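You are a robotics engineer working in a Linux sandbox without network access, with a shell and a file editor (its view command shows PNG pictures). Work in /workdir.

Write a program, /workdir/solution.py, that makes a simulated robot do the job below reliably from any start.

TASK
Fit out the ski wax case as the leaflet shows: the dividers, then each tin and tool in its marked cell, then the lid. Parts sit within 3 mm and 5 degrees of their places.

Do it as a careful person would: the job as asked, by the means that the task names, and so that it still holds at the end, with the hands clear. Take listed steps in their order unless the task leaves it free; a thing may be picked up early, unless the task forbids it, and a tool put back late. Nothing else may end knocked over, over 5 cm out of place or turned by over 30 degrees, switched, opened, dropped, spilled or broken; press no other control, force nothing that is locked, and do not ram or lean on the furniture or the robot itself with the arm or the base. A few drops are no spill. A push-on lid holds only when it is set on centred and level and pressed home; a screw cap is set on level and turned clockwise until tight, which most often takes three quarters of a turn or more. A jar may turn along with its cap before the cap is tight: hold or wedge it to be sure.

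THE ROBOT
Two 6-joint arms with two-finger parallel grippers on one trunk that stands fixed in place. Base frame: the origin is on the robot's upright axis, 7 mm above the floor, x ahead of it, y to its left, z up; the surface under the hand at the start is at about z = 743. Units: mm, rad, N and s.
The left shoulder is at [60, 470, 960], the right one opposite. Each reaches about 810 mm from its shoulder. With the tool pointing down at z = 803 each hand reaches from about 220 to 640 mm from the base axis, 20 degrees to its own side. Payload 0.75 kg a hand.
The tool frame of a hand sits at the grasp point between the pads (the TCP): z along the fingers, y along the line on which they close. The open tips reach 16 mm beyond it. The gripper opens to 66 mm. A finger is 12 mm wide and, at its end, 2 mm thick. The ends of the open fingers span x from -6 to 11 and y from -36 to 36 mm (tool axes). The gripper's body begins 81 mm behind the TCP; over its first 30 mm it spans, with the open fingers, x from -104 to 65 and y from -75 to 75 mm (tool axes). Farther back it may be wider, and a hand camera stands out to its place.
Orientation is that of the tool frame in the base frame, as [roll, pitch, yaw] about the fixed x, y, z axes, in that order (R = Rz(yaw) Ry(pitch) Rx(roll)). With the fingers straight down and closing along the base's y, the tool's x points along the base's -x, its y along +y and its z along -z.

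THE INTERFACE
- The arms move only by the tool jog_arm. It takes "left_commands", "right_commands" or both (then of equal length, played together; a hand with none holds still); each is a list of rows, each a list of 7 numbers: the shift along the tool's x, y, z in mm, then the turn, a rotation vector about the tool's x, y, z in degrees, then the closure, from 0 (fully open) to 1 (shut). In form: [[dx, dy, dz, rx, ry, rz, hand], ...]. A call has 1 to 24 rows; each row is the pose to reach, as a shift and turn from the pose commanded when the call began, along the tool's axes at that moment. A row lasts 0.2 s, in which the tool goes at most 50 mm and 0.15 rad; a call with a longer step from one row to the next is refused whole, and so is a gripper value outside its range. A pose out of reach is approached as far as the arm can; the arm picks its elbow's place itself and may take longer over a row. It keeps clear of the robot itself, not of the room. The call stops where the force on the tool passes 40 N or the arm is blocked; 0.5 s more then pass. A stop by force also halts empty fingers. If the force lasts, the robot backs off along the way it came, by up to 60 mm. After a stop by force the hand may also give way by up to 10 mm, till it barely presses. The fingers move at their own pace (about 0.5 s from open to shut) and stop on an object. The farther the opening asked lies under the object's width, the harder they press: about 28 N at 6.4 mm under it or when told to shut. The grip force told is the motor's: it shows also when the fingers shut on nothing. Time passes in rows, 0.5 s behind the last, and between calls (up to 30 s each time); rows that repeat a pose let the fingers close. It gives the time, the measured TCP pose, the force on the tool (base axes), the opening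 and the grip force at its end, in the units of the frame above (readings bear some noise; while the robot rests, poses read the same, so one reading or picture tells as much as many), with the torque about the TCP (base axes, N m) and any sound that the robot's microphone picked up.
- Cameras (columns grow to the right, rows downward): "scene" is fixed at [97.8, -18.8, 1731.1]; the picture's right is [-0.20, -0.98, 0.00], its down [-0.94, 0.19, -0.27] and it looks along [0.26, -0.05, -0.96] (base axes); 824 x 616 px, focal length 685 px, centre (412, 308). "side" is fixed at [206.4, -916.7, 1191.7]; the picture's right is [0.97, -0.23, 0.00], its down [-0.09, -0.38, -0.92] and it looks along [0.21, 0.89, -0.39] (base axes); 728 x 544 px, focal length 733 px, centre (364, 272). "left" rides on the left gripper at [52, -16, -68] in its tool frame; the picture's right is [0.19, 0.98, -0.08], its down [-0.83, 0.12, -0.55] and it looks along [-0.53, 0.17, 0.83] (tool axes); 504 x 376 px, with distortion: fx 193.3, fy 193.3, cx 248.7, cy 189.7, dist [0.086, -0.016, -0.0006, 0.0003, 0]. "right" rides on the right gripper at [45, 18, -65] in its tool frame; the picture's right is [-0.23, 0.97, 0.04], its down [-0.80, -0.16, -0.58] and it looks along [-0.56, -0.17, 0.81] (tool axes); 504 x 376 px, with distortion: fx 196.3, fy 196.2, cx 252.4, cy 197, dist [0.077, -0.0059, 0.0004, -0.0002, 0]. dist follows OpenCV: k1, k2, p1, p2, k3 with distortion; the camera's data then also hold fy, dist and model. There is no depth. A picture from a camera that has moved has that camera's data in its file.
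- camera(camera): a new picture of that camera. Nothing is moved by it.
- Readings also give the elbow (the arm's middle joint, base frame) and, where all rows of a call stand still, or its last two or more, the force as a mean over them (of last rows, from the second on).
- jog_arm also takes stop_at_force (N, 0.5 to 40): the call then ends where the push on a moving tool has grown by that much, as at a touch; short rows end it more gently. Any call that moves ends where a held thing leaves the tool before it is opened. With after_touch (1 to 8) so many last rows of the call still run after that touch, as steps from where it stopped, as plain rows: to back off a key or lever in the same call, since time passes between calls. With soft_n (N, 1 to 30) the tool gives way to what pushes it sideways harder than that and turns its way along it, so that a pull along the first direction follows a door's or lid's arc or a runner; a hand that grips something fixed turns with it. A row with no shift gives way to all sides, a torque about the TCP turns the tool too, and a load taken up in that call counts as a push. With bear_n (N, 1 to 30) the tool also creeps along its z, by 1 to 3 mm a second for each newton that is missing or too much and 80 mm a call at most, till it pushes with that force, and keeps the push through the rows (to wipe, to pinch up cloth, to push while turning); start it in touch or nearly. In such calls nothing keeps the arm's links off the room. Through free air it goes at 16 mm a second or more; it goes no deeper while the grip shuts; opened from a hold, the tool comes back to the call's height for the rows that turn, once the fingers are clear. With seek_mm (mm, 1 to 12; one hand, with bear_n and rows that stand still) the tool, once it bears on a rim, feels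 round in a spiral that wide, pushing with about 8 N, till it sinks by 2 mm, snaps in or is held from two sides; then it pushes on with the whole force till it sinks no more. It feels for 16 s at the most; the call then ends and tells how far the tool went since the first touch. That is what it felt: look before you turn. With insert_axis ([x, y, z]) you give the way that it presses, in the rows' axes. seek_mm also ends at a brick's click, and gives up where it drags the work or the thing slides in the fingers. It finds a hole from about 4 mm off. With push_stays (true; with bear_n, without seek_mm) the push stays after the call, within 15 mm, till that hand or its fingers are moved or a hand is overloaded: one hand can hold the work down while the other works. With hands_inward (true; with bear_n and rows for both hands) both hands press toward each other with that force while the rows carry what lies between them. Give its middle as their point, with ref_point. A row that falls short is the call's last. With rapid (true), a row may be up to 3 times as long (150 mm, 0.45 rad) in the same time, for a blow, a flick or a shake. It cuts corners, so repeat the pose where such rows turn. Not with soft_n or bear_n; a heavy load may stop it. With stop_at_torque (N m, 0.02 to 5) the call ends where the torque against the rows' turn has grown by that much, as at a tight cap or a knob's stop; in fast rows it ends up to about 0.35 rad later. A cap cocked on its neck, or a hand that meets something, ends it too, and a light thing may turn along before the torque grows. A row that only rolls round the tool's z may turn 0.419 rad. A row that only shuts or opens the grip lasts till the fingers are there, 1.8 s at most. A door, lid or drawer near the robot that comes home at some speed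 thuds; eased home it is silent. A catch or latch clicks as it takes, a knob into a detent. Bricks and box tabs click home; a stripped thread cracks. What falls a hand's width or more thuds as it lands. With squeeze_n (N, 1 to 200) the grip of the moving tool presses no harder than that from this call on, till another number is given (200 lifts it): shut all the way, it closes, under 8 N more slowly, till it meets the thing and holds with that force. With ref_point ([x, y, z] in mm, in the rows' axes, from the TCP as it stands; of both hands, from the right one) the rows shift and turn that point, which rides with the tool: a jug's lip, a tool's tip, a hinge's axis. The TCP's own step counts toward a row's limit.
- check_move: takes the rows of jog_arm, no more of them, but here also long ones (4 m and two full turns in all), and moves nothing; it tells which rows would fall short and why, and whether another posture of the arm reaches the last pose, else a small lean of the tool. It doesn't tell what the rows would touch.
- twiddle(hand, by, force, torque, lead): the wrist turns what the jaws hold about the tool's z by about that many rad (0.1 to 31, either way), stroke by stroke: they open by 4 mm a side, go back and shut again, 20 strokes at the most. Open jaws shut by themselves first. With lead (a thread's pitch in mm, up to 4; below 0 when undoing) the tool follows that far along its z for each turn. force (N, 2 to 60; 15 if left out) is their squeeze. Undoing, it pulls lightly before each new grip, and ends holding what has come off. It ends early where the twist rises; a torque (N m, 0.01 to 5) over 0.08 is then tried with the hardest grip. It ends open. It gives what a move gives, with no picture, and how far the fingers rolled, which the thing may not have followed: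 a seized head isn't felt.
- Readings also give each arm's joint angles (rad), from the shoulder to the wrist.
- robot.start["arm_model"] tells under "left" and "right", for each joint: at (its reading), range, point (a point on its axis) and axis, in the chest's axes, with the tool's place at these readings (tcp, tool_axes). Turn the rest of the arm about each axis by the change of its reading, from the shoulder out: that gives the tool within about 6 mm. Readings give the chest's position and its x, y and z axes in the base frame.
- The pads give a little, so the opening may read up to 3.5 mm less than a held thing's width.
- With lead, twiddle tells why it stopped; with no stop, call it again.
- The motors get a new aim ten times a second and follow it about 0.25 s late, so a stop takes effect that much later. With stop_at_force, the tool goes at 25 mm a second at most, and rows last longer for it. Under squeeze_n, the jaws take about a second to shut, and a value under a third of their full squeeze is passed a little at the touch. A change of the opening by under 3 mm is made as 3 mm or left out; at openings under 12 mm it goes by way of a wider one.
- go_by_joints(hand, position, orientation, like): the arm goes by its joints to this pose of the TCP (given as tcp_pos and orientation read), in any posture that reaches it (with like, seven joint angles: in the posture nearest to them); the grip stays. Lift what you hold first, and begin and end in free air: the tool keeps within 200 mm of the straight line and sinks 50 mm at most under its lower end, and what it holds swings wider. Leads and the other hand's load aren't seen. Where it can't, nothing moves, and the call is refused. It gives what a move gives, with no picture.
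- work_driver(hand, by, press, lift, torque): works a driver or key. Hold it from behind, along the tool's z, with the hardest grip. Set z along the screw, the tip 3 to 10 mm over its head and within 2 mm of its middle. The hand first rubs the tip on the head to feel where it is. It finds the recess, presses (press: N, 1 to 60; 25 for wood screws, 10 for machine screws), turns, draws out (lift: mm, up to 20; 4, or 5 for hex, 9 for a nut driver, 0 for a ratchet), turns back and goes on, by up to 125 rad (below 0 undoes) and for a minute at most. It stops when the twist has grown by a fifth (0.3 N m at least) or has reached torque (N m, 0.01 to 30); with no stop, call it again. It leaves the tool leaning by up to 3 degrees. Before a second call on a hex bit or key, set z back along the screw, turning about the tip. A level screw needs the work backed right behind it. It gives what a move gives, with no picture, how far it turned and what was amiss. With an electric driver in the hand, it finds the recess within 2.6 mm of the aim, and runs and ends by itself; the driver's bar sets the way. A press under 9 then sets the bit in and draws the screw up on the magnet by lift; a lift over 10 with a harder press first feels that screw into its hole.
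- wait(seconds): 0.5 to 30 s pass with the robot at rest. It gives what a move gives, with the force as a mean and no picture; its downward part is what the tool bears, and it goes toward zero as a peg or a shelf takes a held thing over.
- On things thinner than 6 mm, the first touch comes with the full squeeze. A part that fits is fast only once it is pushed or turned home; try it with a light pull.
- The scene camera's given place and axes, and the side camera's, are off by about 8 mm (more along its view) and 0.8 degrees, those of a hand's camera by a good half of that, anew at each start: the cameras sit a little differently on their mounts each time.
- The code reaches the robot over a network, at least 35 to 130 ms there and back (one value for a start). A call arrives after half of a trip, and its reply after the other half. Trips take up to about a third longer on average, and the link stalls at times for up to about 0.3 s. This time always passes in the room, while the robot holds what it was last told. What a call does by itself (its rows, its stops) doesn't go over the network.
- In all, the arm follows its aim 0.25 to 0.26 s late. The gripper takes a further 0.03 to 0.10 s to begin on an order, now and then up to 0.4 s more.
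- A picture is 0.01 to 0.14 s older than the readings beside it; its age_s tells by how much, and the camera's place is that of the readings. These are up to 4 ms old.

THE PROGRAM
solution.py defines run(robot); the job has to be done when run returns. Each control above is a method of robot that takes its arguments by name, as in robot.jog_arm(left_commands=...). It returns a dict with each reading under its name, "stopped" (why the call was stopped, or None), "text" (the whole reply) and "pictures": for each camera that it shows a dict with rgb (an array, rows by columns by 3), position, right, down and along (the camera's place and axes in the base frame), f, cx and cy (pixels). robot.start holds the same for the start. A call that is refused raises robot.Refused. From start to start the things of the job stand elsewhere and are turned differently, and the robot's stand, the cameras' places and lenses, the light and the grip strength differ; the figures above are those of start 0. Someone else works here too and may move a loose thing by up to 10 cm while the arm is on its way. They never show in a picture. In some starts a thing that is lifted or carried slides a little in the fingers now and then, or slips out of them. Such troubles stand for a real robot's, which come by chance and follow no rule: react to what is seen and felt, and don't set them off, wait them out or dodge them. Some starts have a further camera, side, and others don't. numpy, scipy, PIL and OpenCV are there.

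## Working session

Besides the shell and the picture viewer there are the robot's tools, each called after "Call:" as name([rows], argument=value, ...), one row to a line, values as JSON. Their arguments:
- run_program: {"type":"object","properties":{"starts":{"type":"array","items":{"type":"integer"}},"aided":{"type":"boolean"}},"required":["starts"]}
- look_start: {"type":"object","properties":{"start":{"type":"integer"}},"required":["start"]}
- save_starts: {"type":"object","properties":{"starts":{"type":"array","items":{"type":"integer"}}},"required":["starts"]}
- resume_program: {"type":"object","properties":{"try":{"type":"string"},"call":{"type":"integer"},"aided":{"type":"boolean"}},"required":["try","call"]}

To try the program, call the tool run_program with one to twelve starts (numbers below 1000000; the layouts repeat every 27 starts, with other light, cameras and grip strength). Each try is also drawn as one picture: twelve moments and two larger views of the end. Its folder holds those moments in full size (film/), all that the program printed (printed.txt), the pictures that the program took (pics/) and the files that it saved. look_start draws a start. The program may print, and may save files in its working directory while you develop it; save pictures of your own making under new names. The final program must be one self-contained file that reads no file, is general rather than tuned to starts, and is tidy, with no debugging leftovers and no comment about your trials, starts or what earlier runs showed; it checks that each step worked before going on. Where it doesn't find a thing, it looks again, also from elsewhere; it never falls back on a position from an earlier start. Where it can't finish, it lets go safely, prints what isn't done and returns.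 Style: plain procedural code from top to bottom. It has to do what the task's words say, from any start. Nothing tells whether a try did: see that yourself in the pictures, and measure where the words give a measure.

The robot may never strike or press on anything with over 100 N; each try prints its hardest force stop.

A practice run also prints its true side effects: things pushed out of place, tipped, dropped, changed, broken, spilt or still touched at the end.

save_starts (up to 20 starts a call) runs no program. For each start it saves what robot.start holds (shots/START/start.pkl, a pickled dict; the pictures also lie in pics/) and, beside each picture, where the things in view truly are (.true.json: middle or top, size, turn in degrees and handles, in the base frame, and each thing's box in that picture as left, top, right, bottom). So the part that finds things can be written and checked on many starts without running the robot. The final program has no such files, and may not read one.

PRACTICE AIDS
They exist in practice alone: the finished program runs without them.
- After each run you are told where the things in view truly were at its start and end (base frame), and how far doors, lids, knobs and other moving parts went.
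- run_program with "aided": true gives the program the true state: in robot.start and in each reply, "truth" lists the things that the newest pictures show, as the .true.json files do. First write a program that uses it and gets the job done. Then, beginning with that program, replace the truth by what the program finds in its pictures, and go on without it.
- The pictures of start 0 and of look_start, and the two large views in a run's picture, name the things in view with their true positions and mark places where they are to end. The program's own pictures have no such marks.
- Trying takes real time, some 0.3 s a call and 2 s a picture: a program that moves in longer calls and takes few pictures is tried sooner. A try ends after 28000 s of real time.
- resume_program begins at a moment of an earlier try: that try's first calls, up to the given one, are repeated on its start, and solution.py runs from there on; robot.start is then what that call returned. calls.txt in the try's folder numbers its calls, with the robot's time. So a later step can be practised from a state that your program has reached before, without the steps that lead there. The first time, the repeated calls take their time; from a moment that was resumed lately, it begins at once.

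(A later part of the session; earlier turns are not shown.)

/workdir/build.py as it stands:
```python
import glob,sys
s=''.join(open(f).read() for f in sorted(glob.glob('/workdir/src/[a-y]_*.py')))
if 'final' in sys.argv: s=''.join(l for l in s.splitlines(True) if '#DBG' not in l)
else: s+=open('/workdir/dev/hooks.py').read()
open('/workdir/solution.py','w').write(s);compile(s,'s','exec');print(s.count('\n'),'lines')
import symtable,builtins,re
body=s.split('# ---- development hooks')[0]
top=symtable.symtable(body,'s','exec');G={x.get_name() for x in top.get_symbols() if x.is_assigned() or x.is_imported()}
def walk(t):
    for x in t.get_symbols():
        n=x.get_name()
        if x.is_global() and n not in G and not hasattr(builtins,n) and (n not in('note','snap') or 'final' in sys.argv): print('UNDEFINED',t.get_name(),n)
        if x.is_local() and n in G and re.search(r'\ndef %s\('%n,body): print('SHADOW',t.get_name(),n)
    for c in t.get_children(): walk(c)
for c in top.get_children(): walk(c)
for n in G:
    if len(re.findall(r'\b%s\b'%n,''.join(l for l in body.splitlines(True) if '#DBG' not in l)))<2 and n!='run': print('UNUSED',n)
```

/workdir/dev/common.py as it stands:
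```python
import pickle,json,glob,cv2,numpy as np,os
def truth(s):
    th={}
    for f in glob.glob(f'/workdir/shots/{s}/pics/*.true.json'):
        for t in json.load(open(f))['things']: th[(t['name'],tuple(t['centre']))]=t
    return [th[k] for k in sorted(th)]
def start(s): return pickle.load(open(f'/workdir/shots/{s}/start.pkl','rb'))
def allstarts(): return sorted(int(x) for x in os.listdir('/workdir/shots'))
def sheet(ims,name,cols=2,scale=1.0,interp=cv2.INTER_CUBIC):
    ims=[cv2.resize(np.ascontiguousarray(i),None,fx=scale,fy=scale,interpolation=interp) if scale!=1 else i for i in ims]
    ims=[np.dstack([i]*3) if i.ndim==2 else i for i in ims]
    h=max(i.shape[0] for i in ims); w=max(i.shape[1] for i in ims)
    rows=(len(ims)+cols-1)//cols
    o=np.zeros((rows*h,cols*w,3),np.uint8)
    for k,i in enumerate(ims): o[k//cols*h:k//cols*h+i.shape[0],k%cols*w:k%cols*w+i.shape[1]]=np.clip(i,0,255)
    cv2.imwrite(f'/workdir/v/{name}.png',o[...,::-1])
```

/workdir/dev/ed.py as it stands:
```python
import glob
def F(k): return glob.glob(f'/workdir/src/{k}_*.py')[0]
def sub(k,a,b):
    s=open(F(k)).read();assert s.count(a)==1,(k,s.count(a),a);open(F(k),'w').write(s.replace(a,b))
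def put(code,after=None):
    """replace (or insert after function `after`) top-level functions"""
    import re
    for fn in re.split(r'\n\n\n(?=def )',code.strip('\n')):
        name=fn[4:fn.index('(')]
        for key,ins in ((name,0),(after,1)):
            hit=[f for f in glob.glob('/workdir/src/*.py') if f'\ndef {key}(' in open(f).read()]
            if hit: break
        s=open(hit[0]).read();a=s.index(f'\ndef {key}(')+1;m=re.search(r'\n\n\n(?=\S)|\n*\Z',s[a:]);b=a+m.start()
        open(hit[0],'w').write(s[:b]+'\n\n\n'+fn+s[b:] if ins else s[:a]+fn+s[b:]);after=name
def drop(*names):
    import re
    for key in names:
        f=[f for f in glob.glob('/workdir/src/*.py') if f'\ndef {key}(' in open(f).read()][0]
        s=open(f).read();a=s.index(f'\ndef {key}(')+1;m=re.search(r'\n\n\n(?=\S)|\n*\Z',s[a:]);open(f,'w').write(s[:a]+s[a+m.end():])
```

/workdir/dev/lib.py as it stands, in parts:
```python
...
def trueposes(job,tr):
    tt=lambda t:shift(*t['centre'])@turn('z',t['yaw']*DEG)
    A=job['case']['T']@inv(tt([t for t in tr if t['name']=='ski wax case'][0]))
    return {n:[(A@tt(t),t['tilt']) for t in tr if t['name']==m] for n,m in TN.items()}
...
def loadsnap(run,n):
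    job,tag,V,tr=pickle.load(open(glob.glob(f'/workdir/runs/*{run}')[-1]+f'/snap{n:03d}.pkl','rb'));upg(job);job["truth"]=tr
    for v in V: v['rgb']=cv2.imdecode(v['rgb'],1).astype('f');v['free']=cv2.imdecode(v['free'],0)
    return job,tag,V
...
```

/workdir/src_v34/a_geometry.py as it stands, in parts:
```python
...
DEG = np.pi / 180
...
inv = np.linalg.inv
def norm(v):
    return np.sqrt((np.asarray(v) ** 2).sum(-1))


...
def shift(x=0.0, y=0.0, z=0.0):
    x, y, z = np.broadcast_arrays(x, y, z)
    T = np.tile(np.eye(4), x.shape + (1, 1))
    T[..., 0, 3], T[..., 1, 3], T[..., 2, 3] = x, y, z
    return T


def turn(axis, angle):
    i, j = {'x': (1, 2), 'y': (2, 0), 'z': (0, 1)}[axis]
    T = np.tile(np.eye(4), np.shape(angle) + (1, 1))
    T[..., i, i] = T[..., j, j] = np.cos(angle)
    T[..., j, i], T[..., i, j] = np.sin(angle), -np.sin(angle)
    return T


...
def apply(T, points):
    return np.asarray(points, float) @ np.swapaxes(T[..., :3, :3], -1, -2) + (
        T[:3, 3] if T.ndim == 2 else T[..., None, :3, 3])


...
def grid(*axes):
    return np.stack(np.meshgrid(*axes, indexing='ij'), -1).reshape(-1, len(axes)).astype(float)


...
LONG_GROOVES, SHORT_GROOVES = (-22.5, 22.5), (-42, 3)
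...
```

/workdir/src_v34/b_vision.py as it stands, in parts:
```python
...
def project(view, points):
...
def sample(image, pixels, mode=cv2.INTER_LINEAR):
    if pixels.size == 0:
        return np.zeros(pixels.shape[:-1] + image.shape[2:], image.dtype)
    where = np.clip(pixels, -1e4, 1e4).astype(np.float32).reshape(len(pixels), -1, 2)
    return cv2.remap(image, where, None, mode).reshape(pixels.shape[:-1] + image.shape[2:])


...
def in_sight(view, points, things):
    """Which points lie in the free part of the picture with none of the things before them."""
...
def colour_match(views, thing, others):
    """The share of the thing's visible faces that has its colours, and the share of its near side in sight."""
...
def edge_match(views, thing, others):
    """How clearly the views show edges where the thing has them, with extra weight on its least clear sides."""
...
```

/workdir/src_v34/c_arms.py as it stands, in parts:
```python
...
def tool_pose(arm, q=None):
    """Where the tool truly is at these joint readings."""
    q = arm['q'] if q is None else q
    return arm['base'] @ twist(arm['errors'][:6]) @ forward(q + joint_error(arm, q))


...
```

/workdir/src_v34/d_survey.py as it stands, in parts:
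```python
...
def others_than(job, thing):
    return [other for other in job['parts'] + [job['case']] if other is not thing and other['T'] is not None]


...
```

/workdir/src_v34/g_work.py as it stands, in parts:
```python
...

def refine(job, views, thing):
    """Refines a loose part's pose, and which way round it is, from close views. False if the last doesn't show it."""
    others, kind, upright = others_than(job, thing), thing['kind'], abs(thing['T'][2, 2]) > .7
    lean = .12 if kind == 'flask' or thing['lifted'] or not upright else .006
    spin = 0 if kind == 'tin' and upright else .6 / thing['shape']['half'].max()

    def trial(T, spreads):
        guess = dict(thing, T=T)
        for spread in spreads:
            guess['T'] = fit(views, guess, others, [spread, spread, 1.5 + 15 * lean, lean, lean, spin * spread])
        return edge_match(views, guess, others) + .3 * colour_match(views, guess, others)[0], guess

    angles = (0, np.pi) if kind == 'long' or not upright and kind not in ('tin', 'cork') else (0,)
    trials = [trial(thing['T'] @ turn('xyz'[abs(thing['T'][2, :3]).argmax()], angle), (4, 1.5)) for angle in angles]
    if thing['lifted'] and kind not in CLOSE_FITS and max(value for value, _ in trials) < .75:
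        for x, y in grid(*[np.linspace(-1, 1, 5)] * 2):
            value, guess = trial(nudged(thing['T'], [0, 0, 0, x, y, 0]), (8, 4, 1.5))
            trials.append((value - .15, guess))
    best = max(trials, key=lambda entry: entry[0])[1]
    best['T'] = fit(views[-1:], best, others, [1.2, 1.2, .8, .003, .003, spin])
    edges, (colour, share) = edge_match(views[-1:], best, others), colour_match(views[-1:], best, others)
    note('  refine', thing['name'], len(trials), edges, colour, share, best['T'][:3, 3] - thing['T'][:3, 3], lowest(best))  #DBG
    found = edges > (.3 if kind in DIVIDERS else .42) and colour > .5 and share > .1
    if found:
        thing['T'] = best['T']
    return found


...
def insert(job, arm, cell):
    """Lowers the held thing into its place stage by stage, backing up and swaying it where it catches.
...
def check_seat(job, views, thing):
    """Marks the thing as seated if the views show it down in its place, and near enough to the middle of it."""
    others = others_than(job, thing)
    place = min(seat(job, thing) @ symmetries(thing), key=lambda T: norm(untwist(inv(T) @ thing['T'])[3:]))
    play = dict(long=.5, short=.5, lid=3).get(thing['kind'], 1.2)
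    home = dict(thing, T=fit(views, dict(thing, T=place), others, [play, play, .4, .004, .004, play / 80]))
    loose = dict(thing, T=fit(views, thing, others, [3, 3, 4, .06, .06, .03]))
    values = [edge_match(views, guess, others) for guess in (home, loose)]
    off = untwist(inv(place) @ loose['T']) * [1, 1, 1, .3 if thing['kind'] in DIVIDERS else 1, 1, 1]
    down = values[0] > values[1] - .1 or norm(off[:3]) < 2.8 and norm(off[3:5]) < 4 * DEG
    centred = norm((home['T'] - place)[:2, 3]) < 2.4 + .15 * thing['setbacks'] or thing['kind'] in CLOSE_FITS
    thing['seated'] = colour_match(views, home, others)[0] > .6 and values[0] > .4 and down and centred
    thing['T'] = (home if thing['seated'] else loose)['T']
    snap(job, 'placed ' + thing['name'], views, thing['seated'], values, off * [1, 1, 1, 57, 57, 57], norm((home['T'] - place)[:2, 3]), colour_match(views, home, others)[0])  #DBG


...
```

View /workdir/v/a.png

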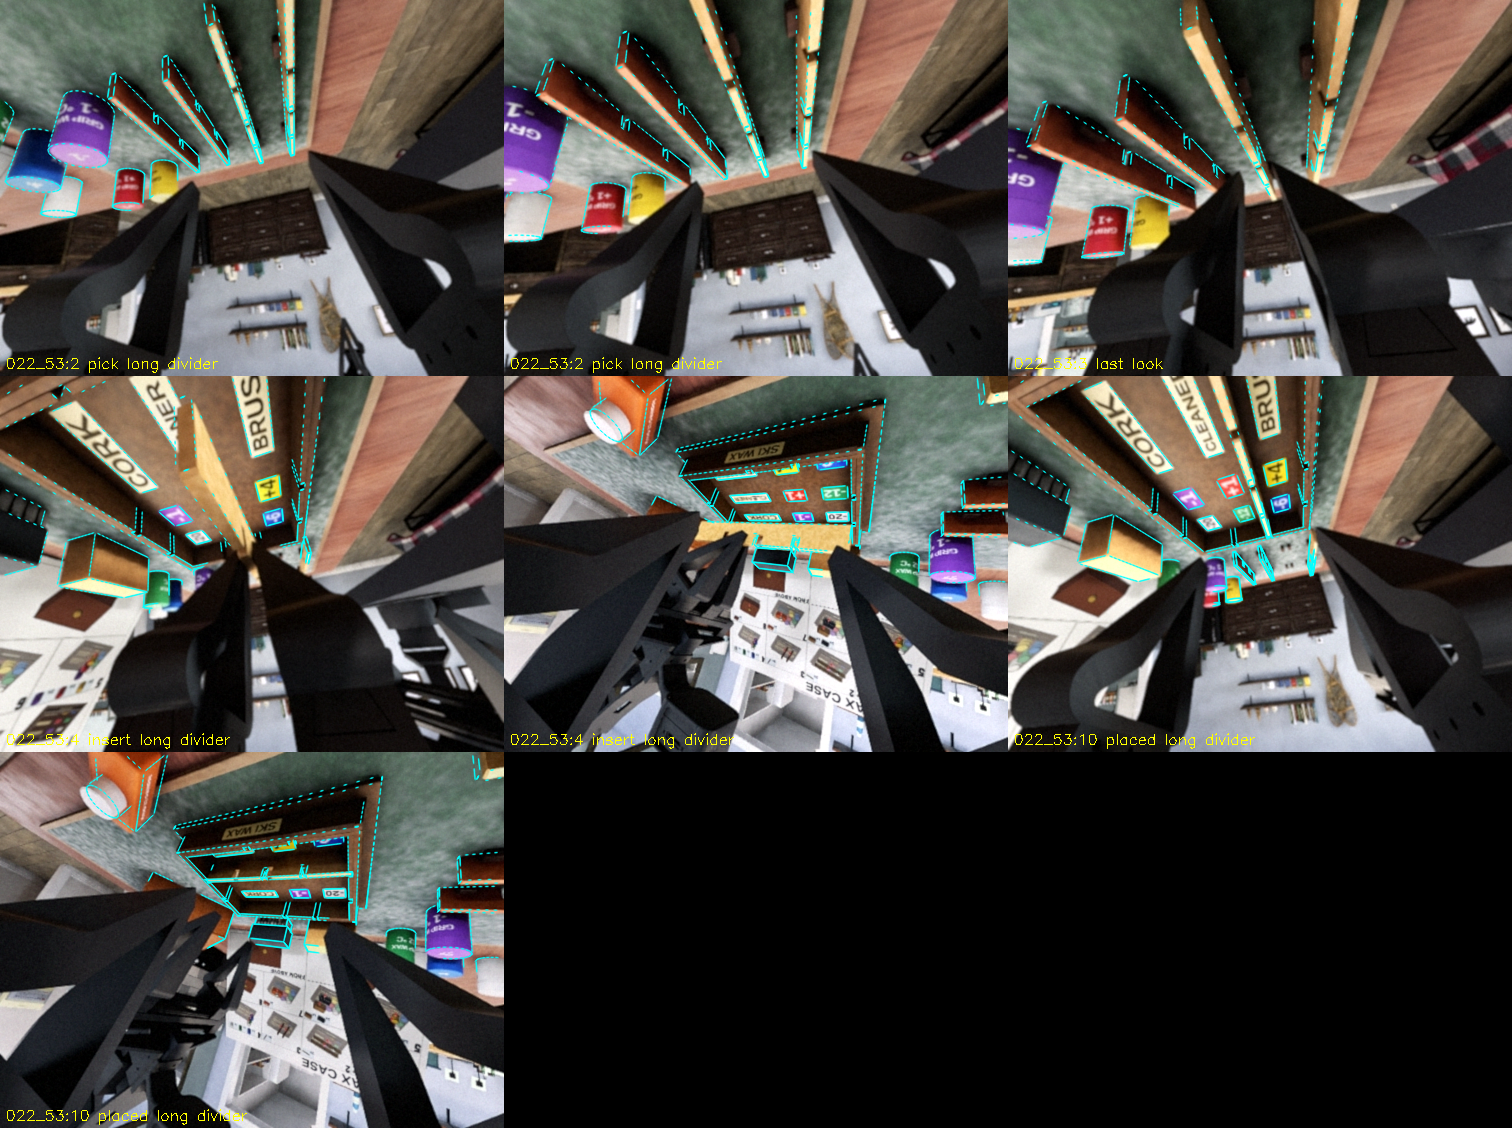

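```bash
cd /workdir/dev && cat > notch1.py <<'E'
import lib;lib.note=lambda *a:None
from lib import *
import re,multiprocessing as mp
cv2.setNumThreads(1)
def cases():
    o=[]
    for r in('015','016','019','021','022'):
      for d in sorted(glob.glob(f'/workdir/runs/{r}_start*')):
        for l in open(d+'/log.txt'):
            if l.startswith('#') and (' pick long divider True' in l or 'placed long' in l): o.append((d.split('/')[-1],int(l.split()[0][1:])))
    return o
def one(a):
    run,n=a;job,tag,V=loadsnap(run,n);tr=job['truth']
    L=[t for t in job['parts'][:2] if t['T'] is not None]
    tool=tool_pose(job['worker']);th=min(L,key=lambda t:abs(apply(inv(t['T']),tool[:3,3])[1]))
    if 'pick' in tag:
        try:
            j2,t2,V2=loadsnap(run,n+1)
        except Exception: t2=''
    A=job['arms'][0]['shoulder']@inv(job['arms'][0]['base'])
    C=[t for t in tr if t['name']=='long divider']
    try: P=trueposes(job,tr)['long divider']
    except Exception: P=[(inv(A)@shift(*t['centre'])@turn('z',t['yaw']*DEG),0) for t in C]
    if not P: return None
    T=min(P,key=lambda p:norm((p[0]-th['T'])[:2,3]))[0]
    if norm((T-th['T'])[:2,3])>20: return None
    good=T[:3,0]@th['T'][:3,0]>0
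    oth=others_than(job,th);out=[]
    for v in V:
        xs=np.arange(-80,80.1,.5);pts=apply(th['T'],grid(xs,[-1,0,1],[th['shape']['half'][2]+.3]))
        out.append((sample(v['rgb'],project(v,pts)).reshape(len(xs),3,3),in_sight(v,pts,oth).reshape(len(xs),3).all(1)))
    return run,n,tag,good,job['scale'],out
if __name__=='__main__':
    R=[r for r in mp.Pool().map(one,cases()) if r];pickle.dump(R,open('notch1.pkl','wb'));print(len(R),[(r[0],r[1],r[2]) for r in R if not r[3]])
E
time python notch1.py 2>&1 | tail -5
cat > notch2.py <<'E'
import pickle,numpy as np
R=pickle.load(open('notch1.pkl','rb'));xs=np.arange(-80,80.1,.5)
def stat(r,mode):
    tot=[]
    for rgb,seen in r[5]:
        c=[]
        for x in(-42*r[4],42*r[4]):
            w=abs(xs-x)<=12;i=abs(xs-x)<=5
            if not seen[i].all() or seen[w].mean()<.8: c.append(np.nan);continue
            p=rgb[:,1] if mode!=2 else rgb.mean(1);base=np.median(p[w&seen],0)
            c.append(np.linalg.norm(p[i]-base,axis=1).max()/np.linalg.norm(base) if mode else 1-p[i].sum(1).min()/base.sum())
        tot.append(c)
    return np.array(tot)[:,::1 if r[3] else -1]
for mode in(0,1,2):
    S=[stat(r,mode) for r in R];A=np.concatenate(S)
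    print(mode,'notch',np.nanpercentile(A[:,0],[0,1,5,25,50]).round(2),'plain',np.nanpercentile(A[:,1],[50,75,95,99,100]).round(2),np.isnan(A).mean(0).round(2))
    for th in(.12,.18):
        D=np.array([np.nansum((np.minimum(s,.4)-th)*[1,-1]) for s in S]);k=np.argsort(D)[:6]
        print('  ',th,[(R[i][0].replace('start',''),R[i][1],R[i][2][:4],round(D[i],2)) for i in k])
E
python notch2.py | sed 's/np.float64//g'
```

```text
258 [('022_start52', 23, 'pick long divider'), ('022_start53', 2, 'pick long divider'), ('022_start53', 10, 'placed long divider')]
0 notch [0.15 0.22 0.36 0.55 0.66] plain [0.02 0.03 0.04 0.06 0.12] [0.   0.03]
   0.12 [('022_52', 23, 'pick', (0.43)), ('021_28', 9, 'plac', (0.49)), ('016_15', 11, 'plac', (0.5)), ('019_15', 14, 'plac', (0.53)), ('021_44', 21, 'plac', (0.54)), ('015_7', 2, 'pick', (0.56))]
   0.18 [('021_28', 9, 'plac', (0.43)), ('022_52', 23, 'pick', (0.43)), ('015_7', 2, 'pick', (0.44)), ('016_15', 11, 'plac', (0.5)), ('019_15', 14, 'plac', (0.53)), ('021_44', 21, 'plac', (0.54))]
1 notch [0.16 0.22 0.35 0.55 0.66] plain [0.03 0.03 0.05 0.06 0.13] [0.   0.03]
   0.12 [('022_52', 23, 'pick', (0.43)), ('021_28', 9, 'plac', (0.49)), ('016_15', 11, 'plac', (0.5)), ('021_44', 21, 'plac', (0.52)), ('019_15', 14, 'plac', (0.52)), ('015_7', 2, 'pick', (0.56))]
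   0.18 [('022_52', 23, 'pick', (0.43)), ('021_28', 9, 'plac', (0.43)), ('015_7', 2, 'pick', (0.44)), ('016_15', 11, 'plac', (0.5)), ('021_44', 21, 'plac', (0.52)), ('019_15', 14, 'plac', (0.52))]
2 notch [0.14 0.21 0.34 0.56 0.66] plain [0.02 0.03 0.05 0.06 0.11] [0.   0.03]
   0.12 [('022_52', 23, 'pick', (0.44)), ('016_15', 11, 'plac', (0.49)), ('021_44', 21, 'plac', (0.51)), ('021_28', 9, 'plac', (0.53)), ('019_15', 14, 'plac', (0.54)), ('015_7', 2, 'pick', (0.56))]
   0.18 [('022_52', 23, 'pick', (0.44)), ('015_7', 2, 'pick', (0.44)), ('021_28', 9, 'plac', (0.47)), ('016_15', 11, 'plac', (0.49)), ('021_44', 21, 'plac', (0.51)), ('019_15', 14, 'plac', (0.54))]
real	0m41.095s
user	1m20.123s
sys	0m0.396s
```

```bash
cd /workdir && python - <<'E'
import sys;sys.path.insert(0,'dev')
from ed import *
s=open(F('g')).read()
if 'def notch_evidence' not in s:
    sub('g','''def refine(job, views, thing):
''','''def notch_evidence(job, views, thing):
    """Above 0 if a long divider's off-centre notch shows dark where its pose has it, below 0 if at the other end."""
    evidence, steps = 0, np.arange(-11, 11.1, .5)
    others = [other for other in others_than(job, thing) if other['kind'] != 'long']
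    for view, end in itertools.product(views, (1, -1) if thing['kind'] == 'long' else ()):
        points = apply(thing['T'], grid(end * SHORT_GROOVES[0] + steps, [0], [13.3]) * job['scale'])
        if in_sight(view, points, others).all():
            light = sample(view['rgb'], project(view, points)).sum(1) + 1
            evidence += end * (min(1 - light[abs(steps) <= 5].min() / np.median(light), .4) - .15)
    return evidence


def refine(job, views, thing):
''')
    sub('g',"""        return edge_match(views, guess, others) + .3 * colour_match(views, guess, others)[0], guess
""","""        value = edge_match(views, guess, others) + .3 * colour_match(views, guess, others)[0]
        return value + notch_evidence(job, views, guess), guess
""")
    sub('g',"""    thing['seated'] = colour_match(views, home, others)[0] > .6 and values[0] > .4 and down and centred
""","""    shows = colour_match(views, home, others)[0] > .6 and values[0] > .4 and notch_evidence(job, views, home) >= 0
    thing['seated'] = shows and down and centred
""")
E
python build.py; cd dev; cat > notch3.py <<'E'
import lib;lib.note=lambda *a:None
from lib import *
R=pickle.load(open('notch1.pkl','rb'));o=[]
for run,n,tag,good,_,_ in R:
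    job,tag,V=loadsnap(run,n);L=[t for t in job['parts'][:2] if t['T'] is not None]
    tool=tool_pose(job['worker']);th=min(L,key=lambda t:abs(apply(inv(t['T']),tool[:3,3])[1]))
    o.append(notch_evidence(job,V,th)*(1 if good else -1))
    if not good:
        T=th['T']
        if 'pick' in tag: print(run,n,refine(job,V,th),T[:3,0]@th['T'][:3,0])
        else: check_seat(job,V,th);print(run,n,th['seated'])
print(np.sort(o)[:8])
E
python notch3.py | tail; cat fin2.py; grep -h "placed red" ../runs/022_start51/log.txt; grep -h "placed green" ../runs/022_start46/log.txt
```

```text
1741 lines
022_start52 23 True -0.9996438631056997
022_start53 2 True -0.999998949278769
022_start53 10 False
[0.408 0.462 0.5   0.503 0.516 0.544 0.57  0.581]
# fin2.py RUN: offsets of all parts in the last close view before the lid, vs when placed
import os;os.environ['OMP_NUM_THREADS']=os.environ['OPENBLAS_NUM_THREADS']='1'
from lib import *
for d in sorted(glob.glob(f'/workdir/runs/{sys.argv[1]}_start*'),key=lambda d:int(d.split('start')[1])):
    ns=[int(l.split()[0][1:]) for l in open(d+'/log.txt') if 'placed flask' in l]
    if not ns: continue
    job,_,V=loadsnap(d.split('/')[-1],ns[-1]);o=[]
    for th in job['parts'][4:13]:
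        S=seat(job,th);T=fit(V,th,others_than(job,th),[1.5,1.5,.3,.003,.003,.02]);a,b=norm((th['T']-S)[:2,3]),norm((T-S)[:2,3])
        o.append('%s %.1f'%(th['name'][:3],b)+('(was %.1f)'%a if abs(a-b)>.6 else ''))
    print(d.split('start')[1],*o)
#86 c476 t757 placed red tin True (0.75 0.87) [-2.2 -0.4 -0.3 -0.3 2.0 0.0] 1.70 0.99
#57 c357 t556 placed green tin True (0.84 0.84) [-2.0 -0.2 -0.4 -0.6 -0.5 0.2] 2.15 0.98
```

```bash
cd /workdir && python - <<'E'
import glob,re,numpy as np
o=[]
for d in sorted(glob.glob('runs/022_start*')):
    L=open(d+'/log.txt').read().split('\n')
    for i,l in enumerate(L):
        if l.startswith('PLAN'): P=l
        if 'centre' in l: c=l.strip();lu=''
        if 'line_up' in l: lu=re.search(r'\[(.*?)\]',l)[1]
        if l.startswith('#') and re.search('placed (.* tin|cork|brush|flask)',l):
            v=float(l.split()[-2]);o.append(v)
            if v>1.75: print(d[14:],l.split()[0],l.split()[4],v,re.search(r'\[(.*?)\]',l)[1][:10],'|',c,lu[:14],'|',re.search(r'(left|right).*?\[',P)[0])
print(len(o),np.percentile(o,[25,50,75,90,95,100]))
E
cd dev; sed -i 's/^from lib import/import lib;lib.note=lambda *a:None\nfrom lib import/' fin2.py; python fin2.py 022
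```

```text
22 #67 blue 1.95 -1.5 1.1 0 | centre [-0.8 1.0 -0.8] -0.1 0.2 -0.3  | left 1.08 1 43.43 0.00 0.00 [
41 #46 white 1.9 -1.4 -1.0  | centre [-0.3 -0.0 0.4]  | left 0.80 1 45.73 15.00 0.00 [
46 #57 green 2.15 -2.0 -0.2  | centre [-0.9 0.8 0.3] -0.0 0.4 1.5 0 | left 2.36 1 45.18 30.00 0.00 [
48 #57 green 1.97 -1.1 1.1 - | centre [-0.8 0.8 0.9] -0.3 0.4 1.6 0 | left 0.29 1 43.73 0.00 0.00 [
51 #62 green 2.06 -1.3 1.3 0 | centre [0.2 0.8 0.1]  | left 0.83 1 44.80 15.00 0.00 [
99 [0.545 0.78  1.125 1.474 1.72  2.15 ]
22 whi 0.8 gre 0.5 blu 1.9 pur 0.9 red 0.8 yel 0.1 cor 0.7 bru 1.4 fla 0.3
35 whi 1.6 gre 0.9 blu 0.1 pur 1.1 red 1.0 yel 1.0 cor 0.6 bru 1.3 fla 0.9
41 whi 1.6 gre 1.4 blu 0.5 pur 0.7 red 1.1 yel 0.9 cor 1.0 bru 0.8 fla 1.3
44 whi 2.2(was 1.6) gre 0.5 blu 0.6 pur 0.4 red 0.8 yel 0.8 cor 1.2 bru 3.4(was 1.5) fla 0.5
46 whi 0.8 gre 2.0 blu 0.7 pur 0.4 red 0.3 yel 0.8 cor 1.0 bru 0.7 fla 1.1
47 whi 1.1 gre 0.3 blu 1.5 pur 0.7 red 0.3 yel 0.3 cor 0.8 bru 0.2 fla 0.8
48 whi 0.5 gre 1.9 blu 0.8 pur 0.9 red 0.2 yel 0.6 cor 1.2 bru 1.1 fla 0.7
49 whi 0.3 gre 0.5 blu 0.7 pur 1.3 red 0.8 yel 0.4 cor 0.9 bru 1.7 fla 0.9
50 whi 1.0 gre 0.6 blu 1.4 pur 1.4 red 1.2 yel 1.2 cor 2.5(was 1.7) bru 0.3 fla 1.5
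51 whi 0.5 gre 1.9 blu 0.4 pur 0.3 red 1.6 yel 0.4 cor 1.5 bru 0.3 fla 1.1
52 whi 0.3 gre 0.8 blu 0.6 pur 1.1 red 1.3 yel 0.7 cor 0.8 bru 0.2 fla 0.5
```

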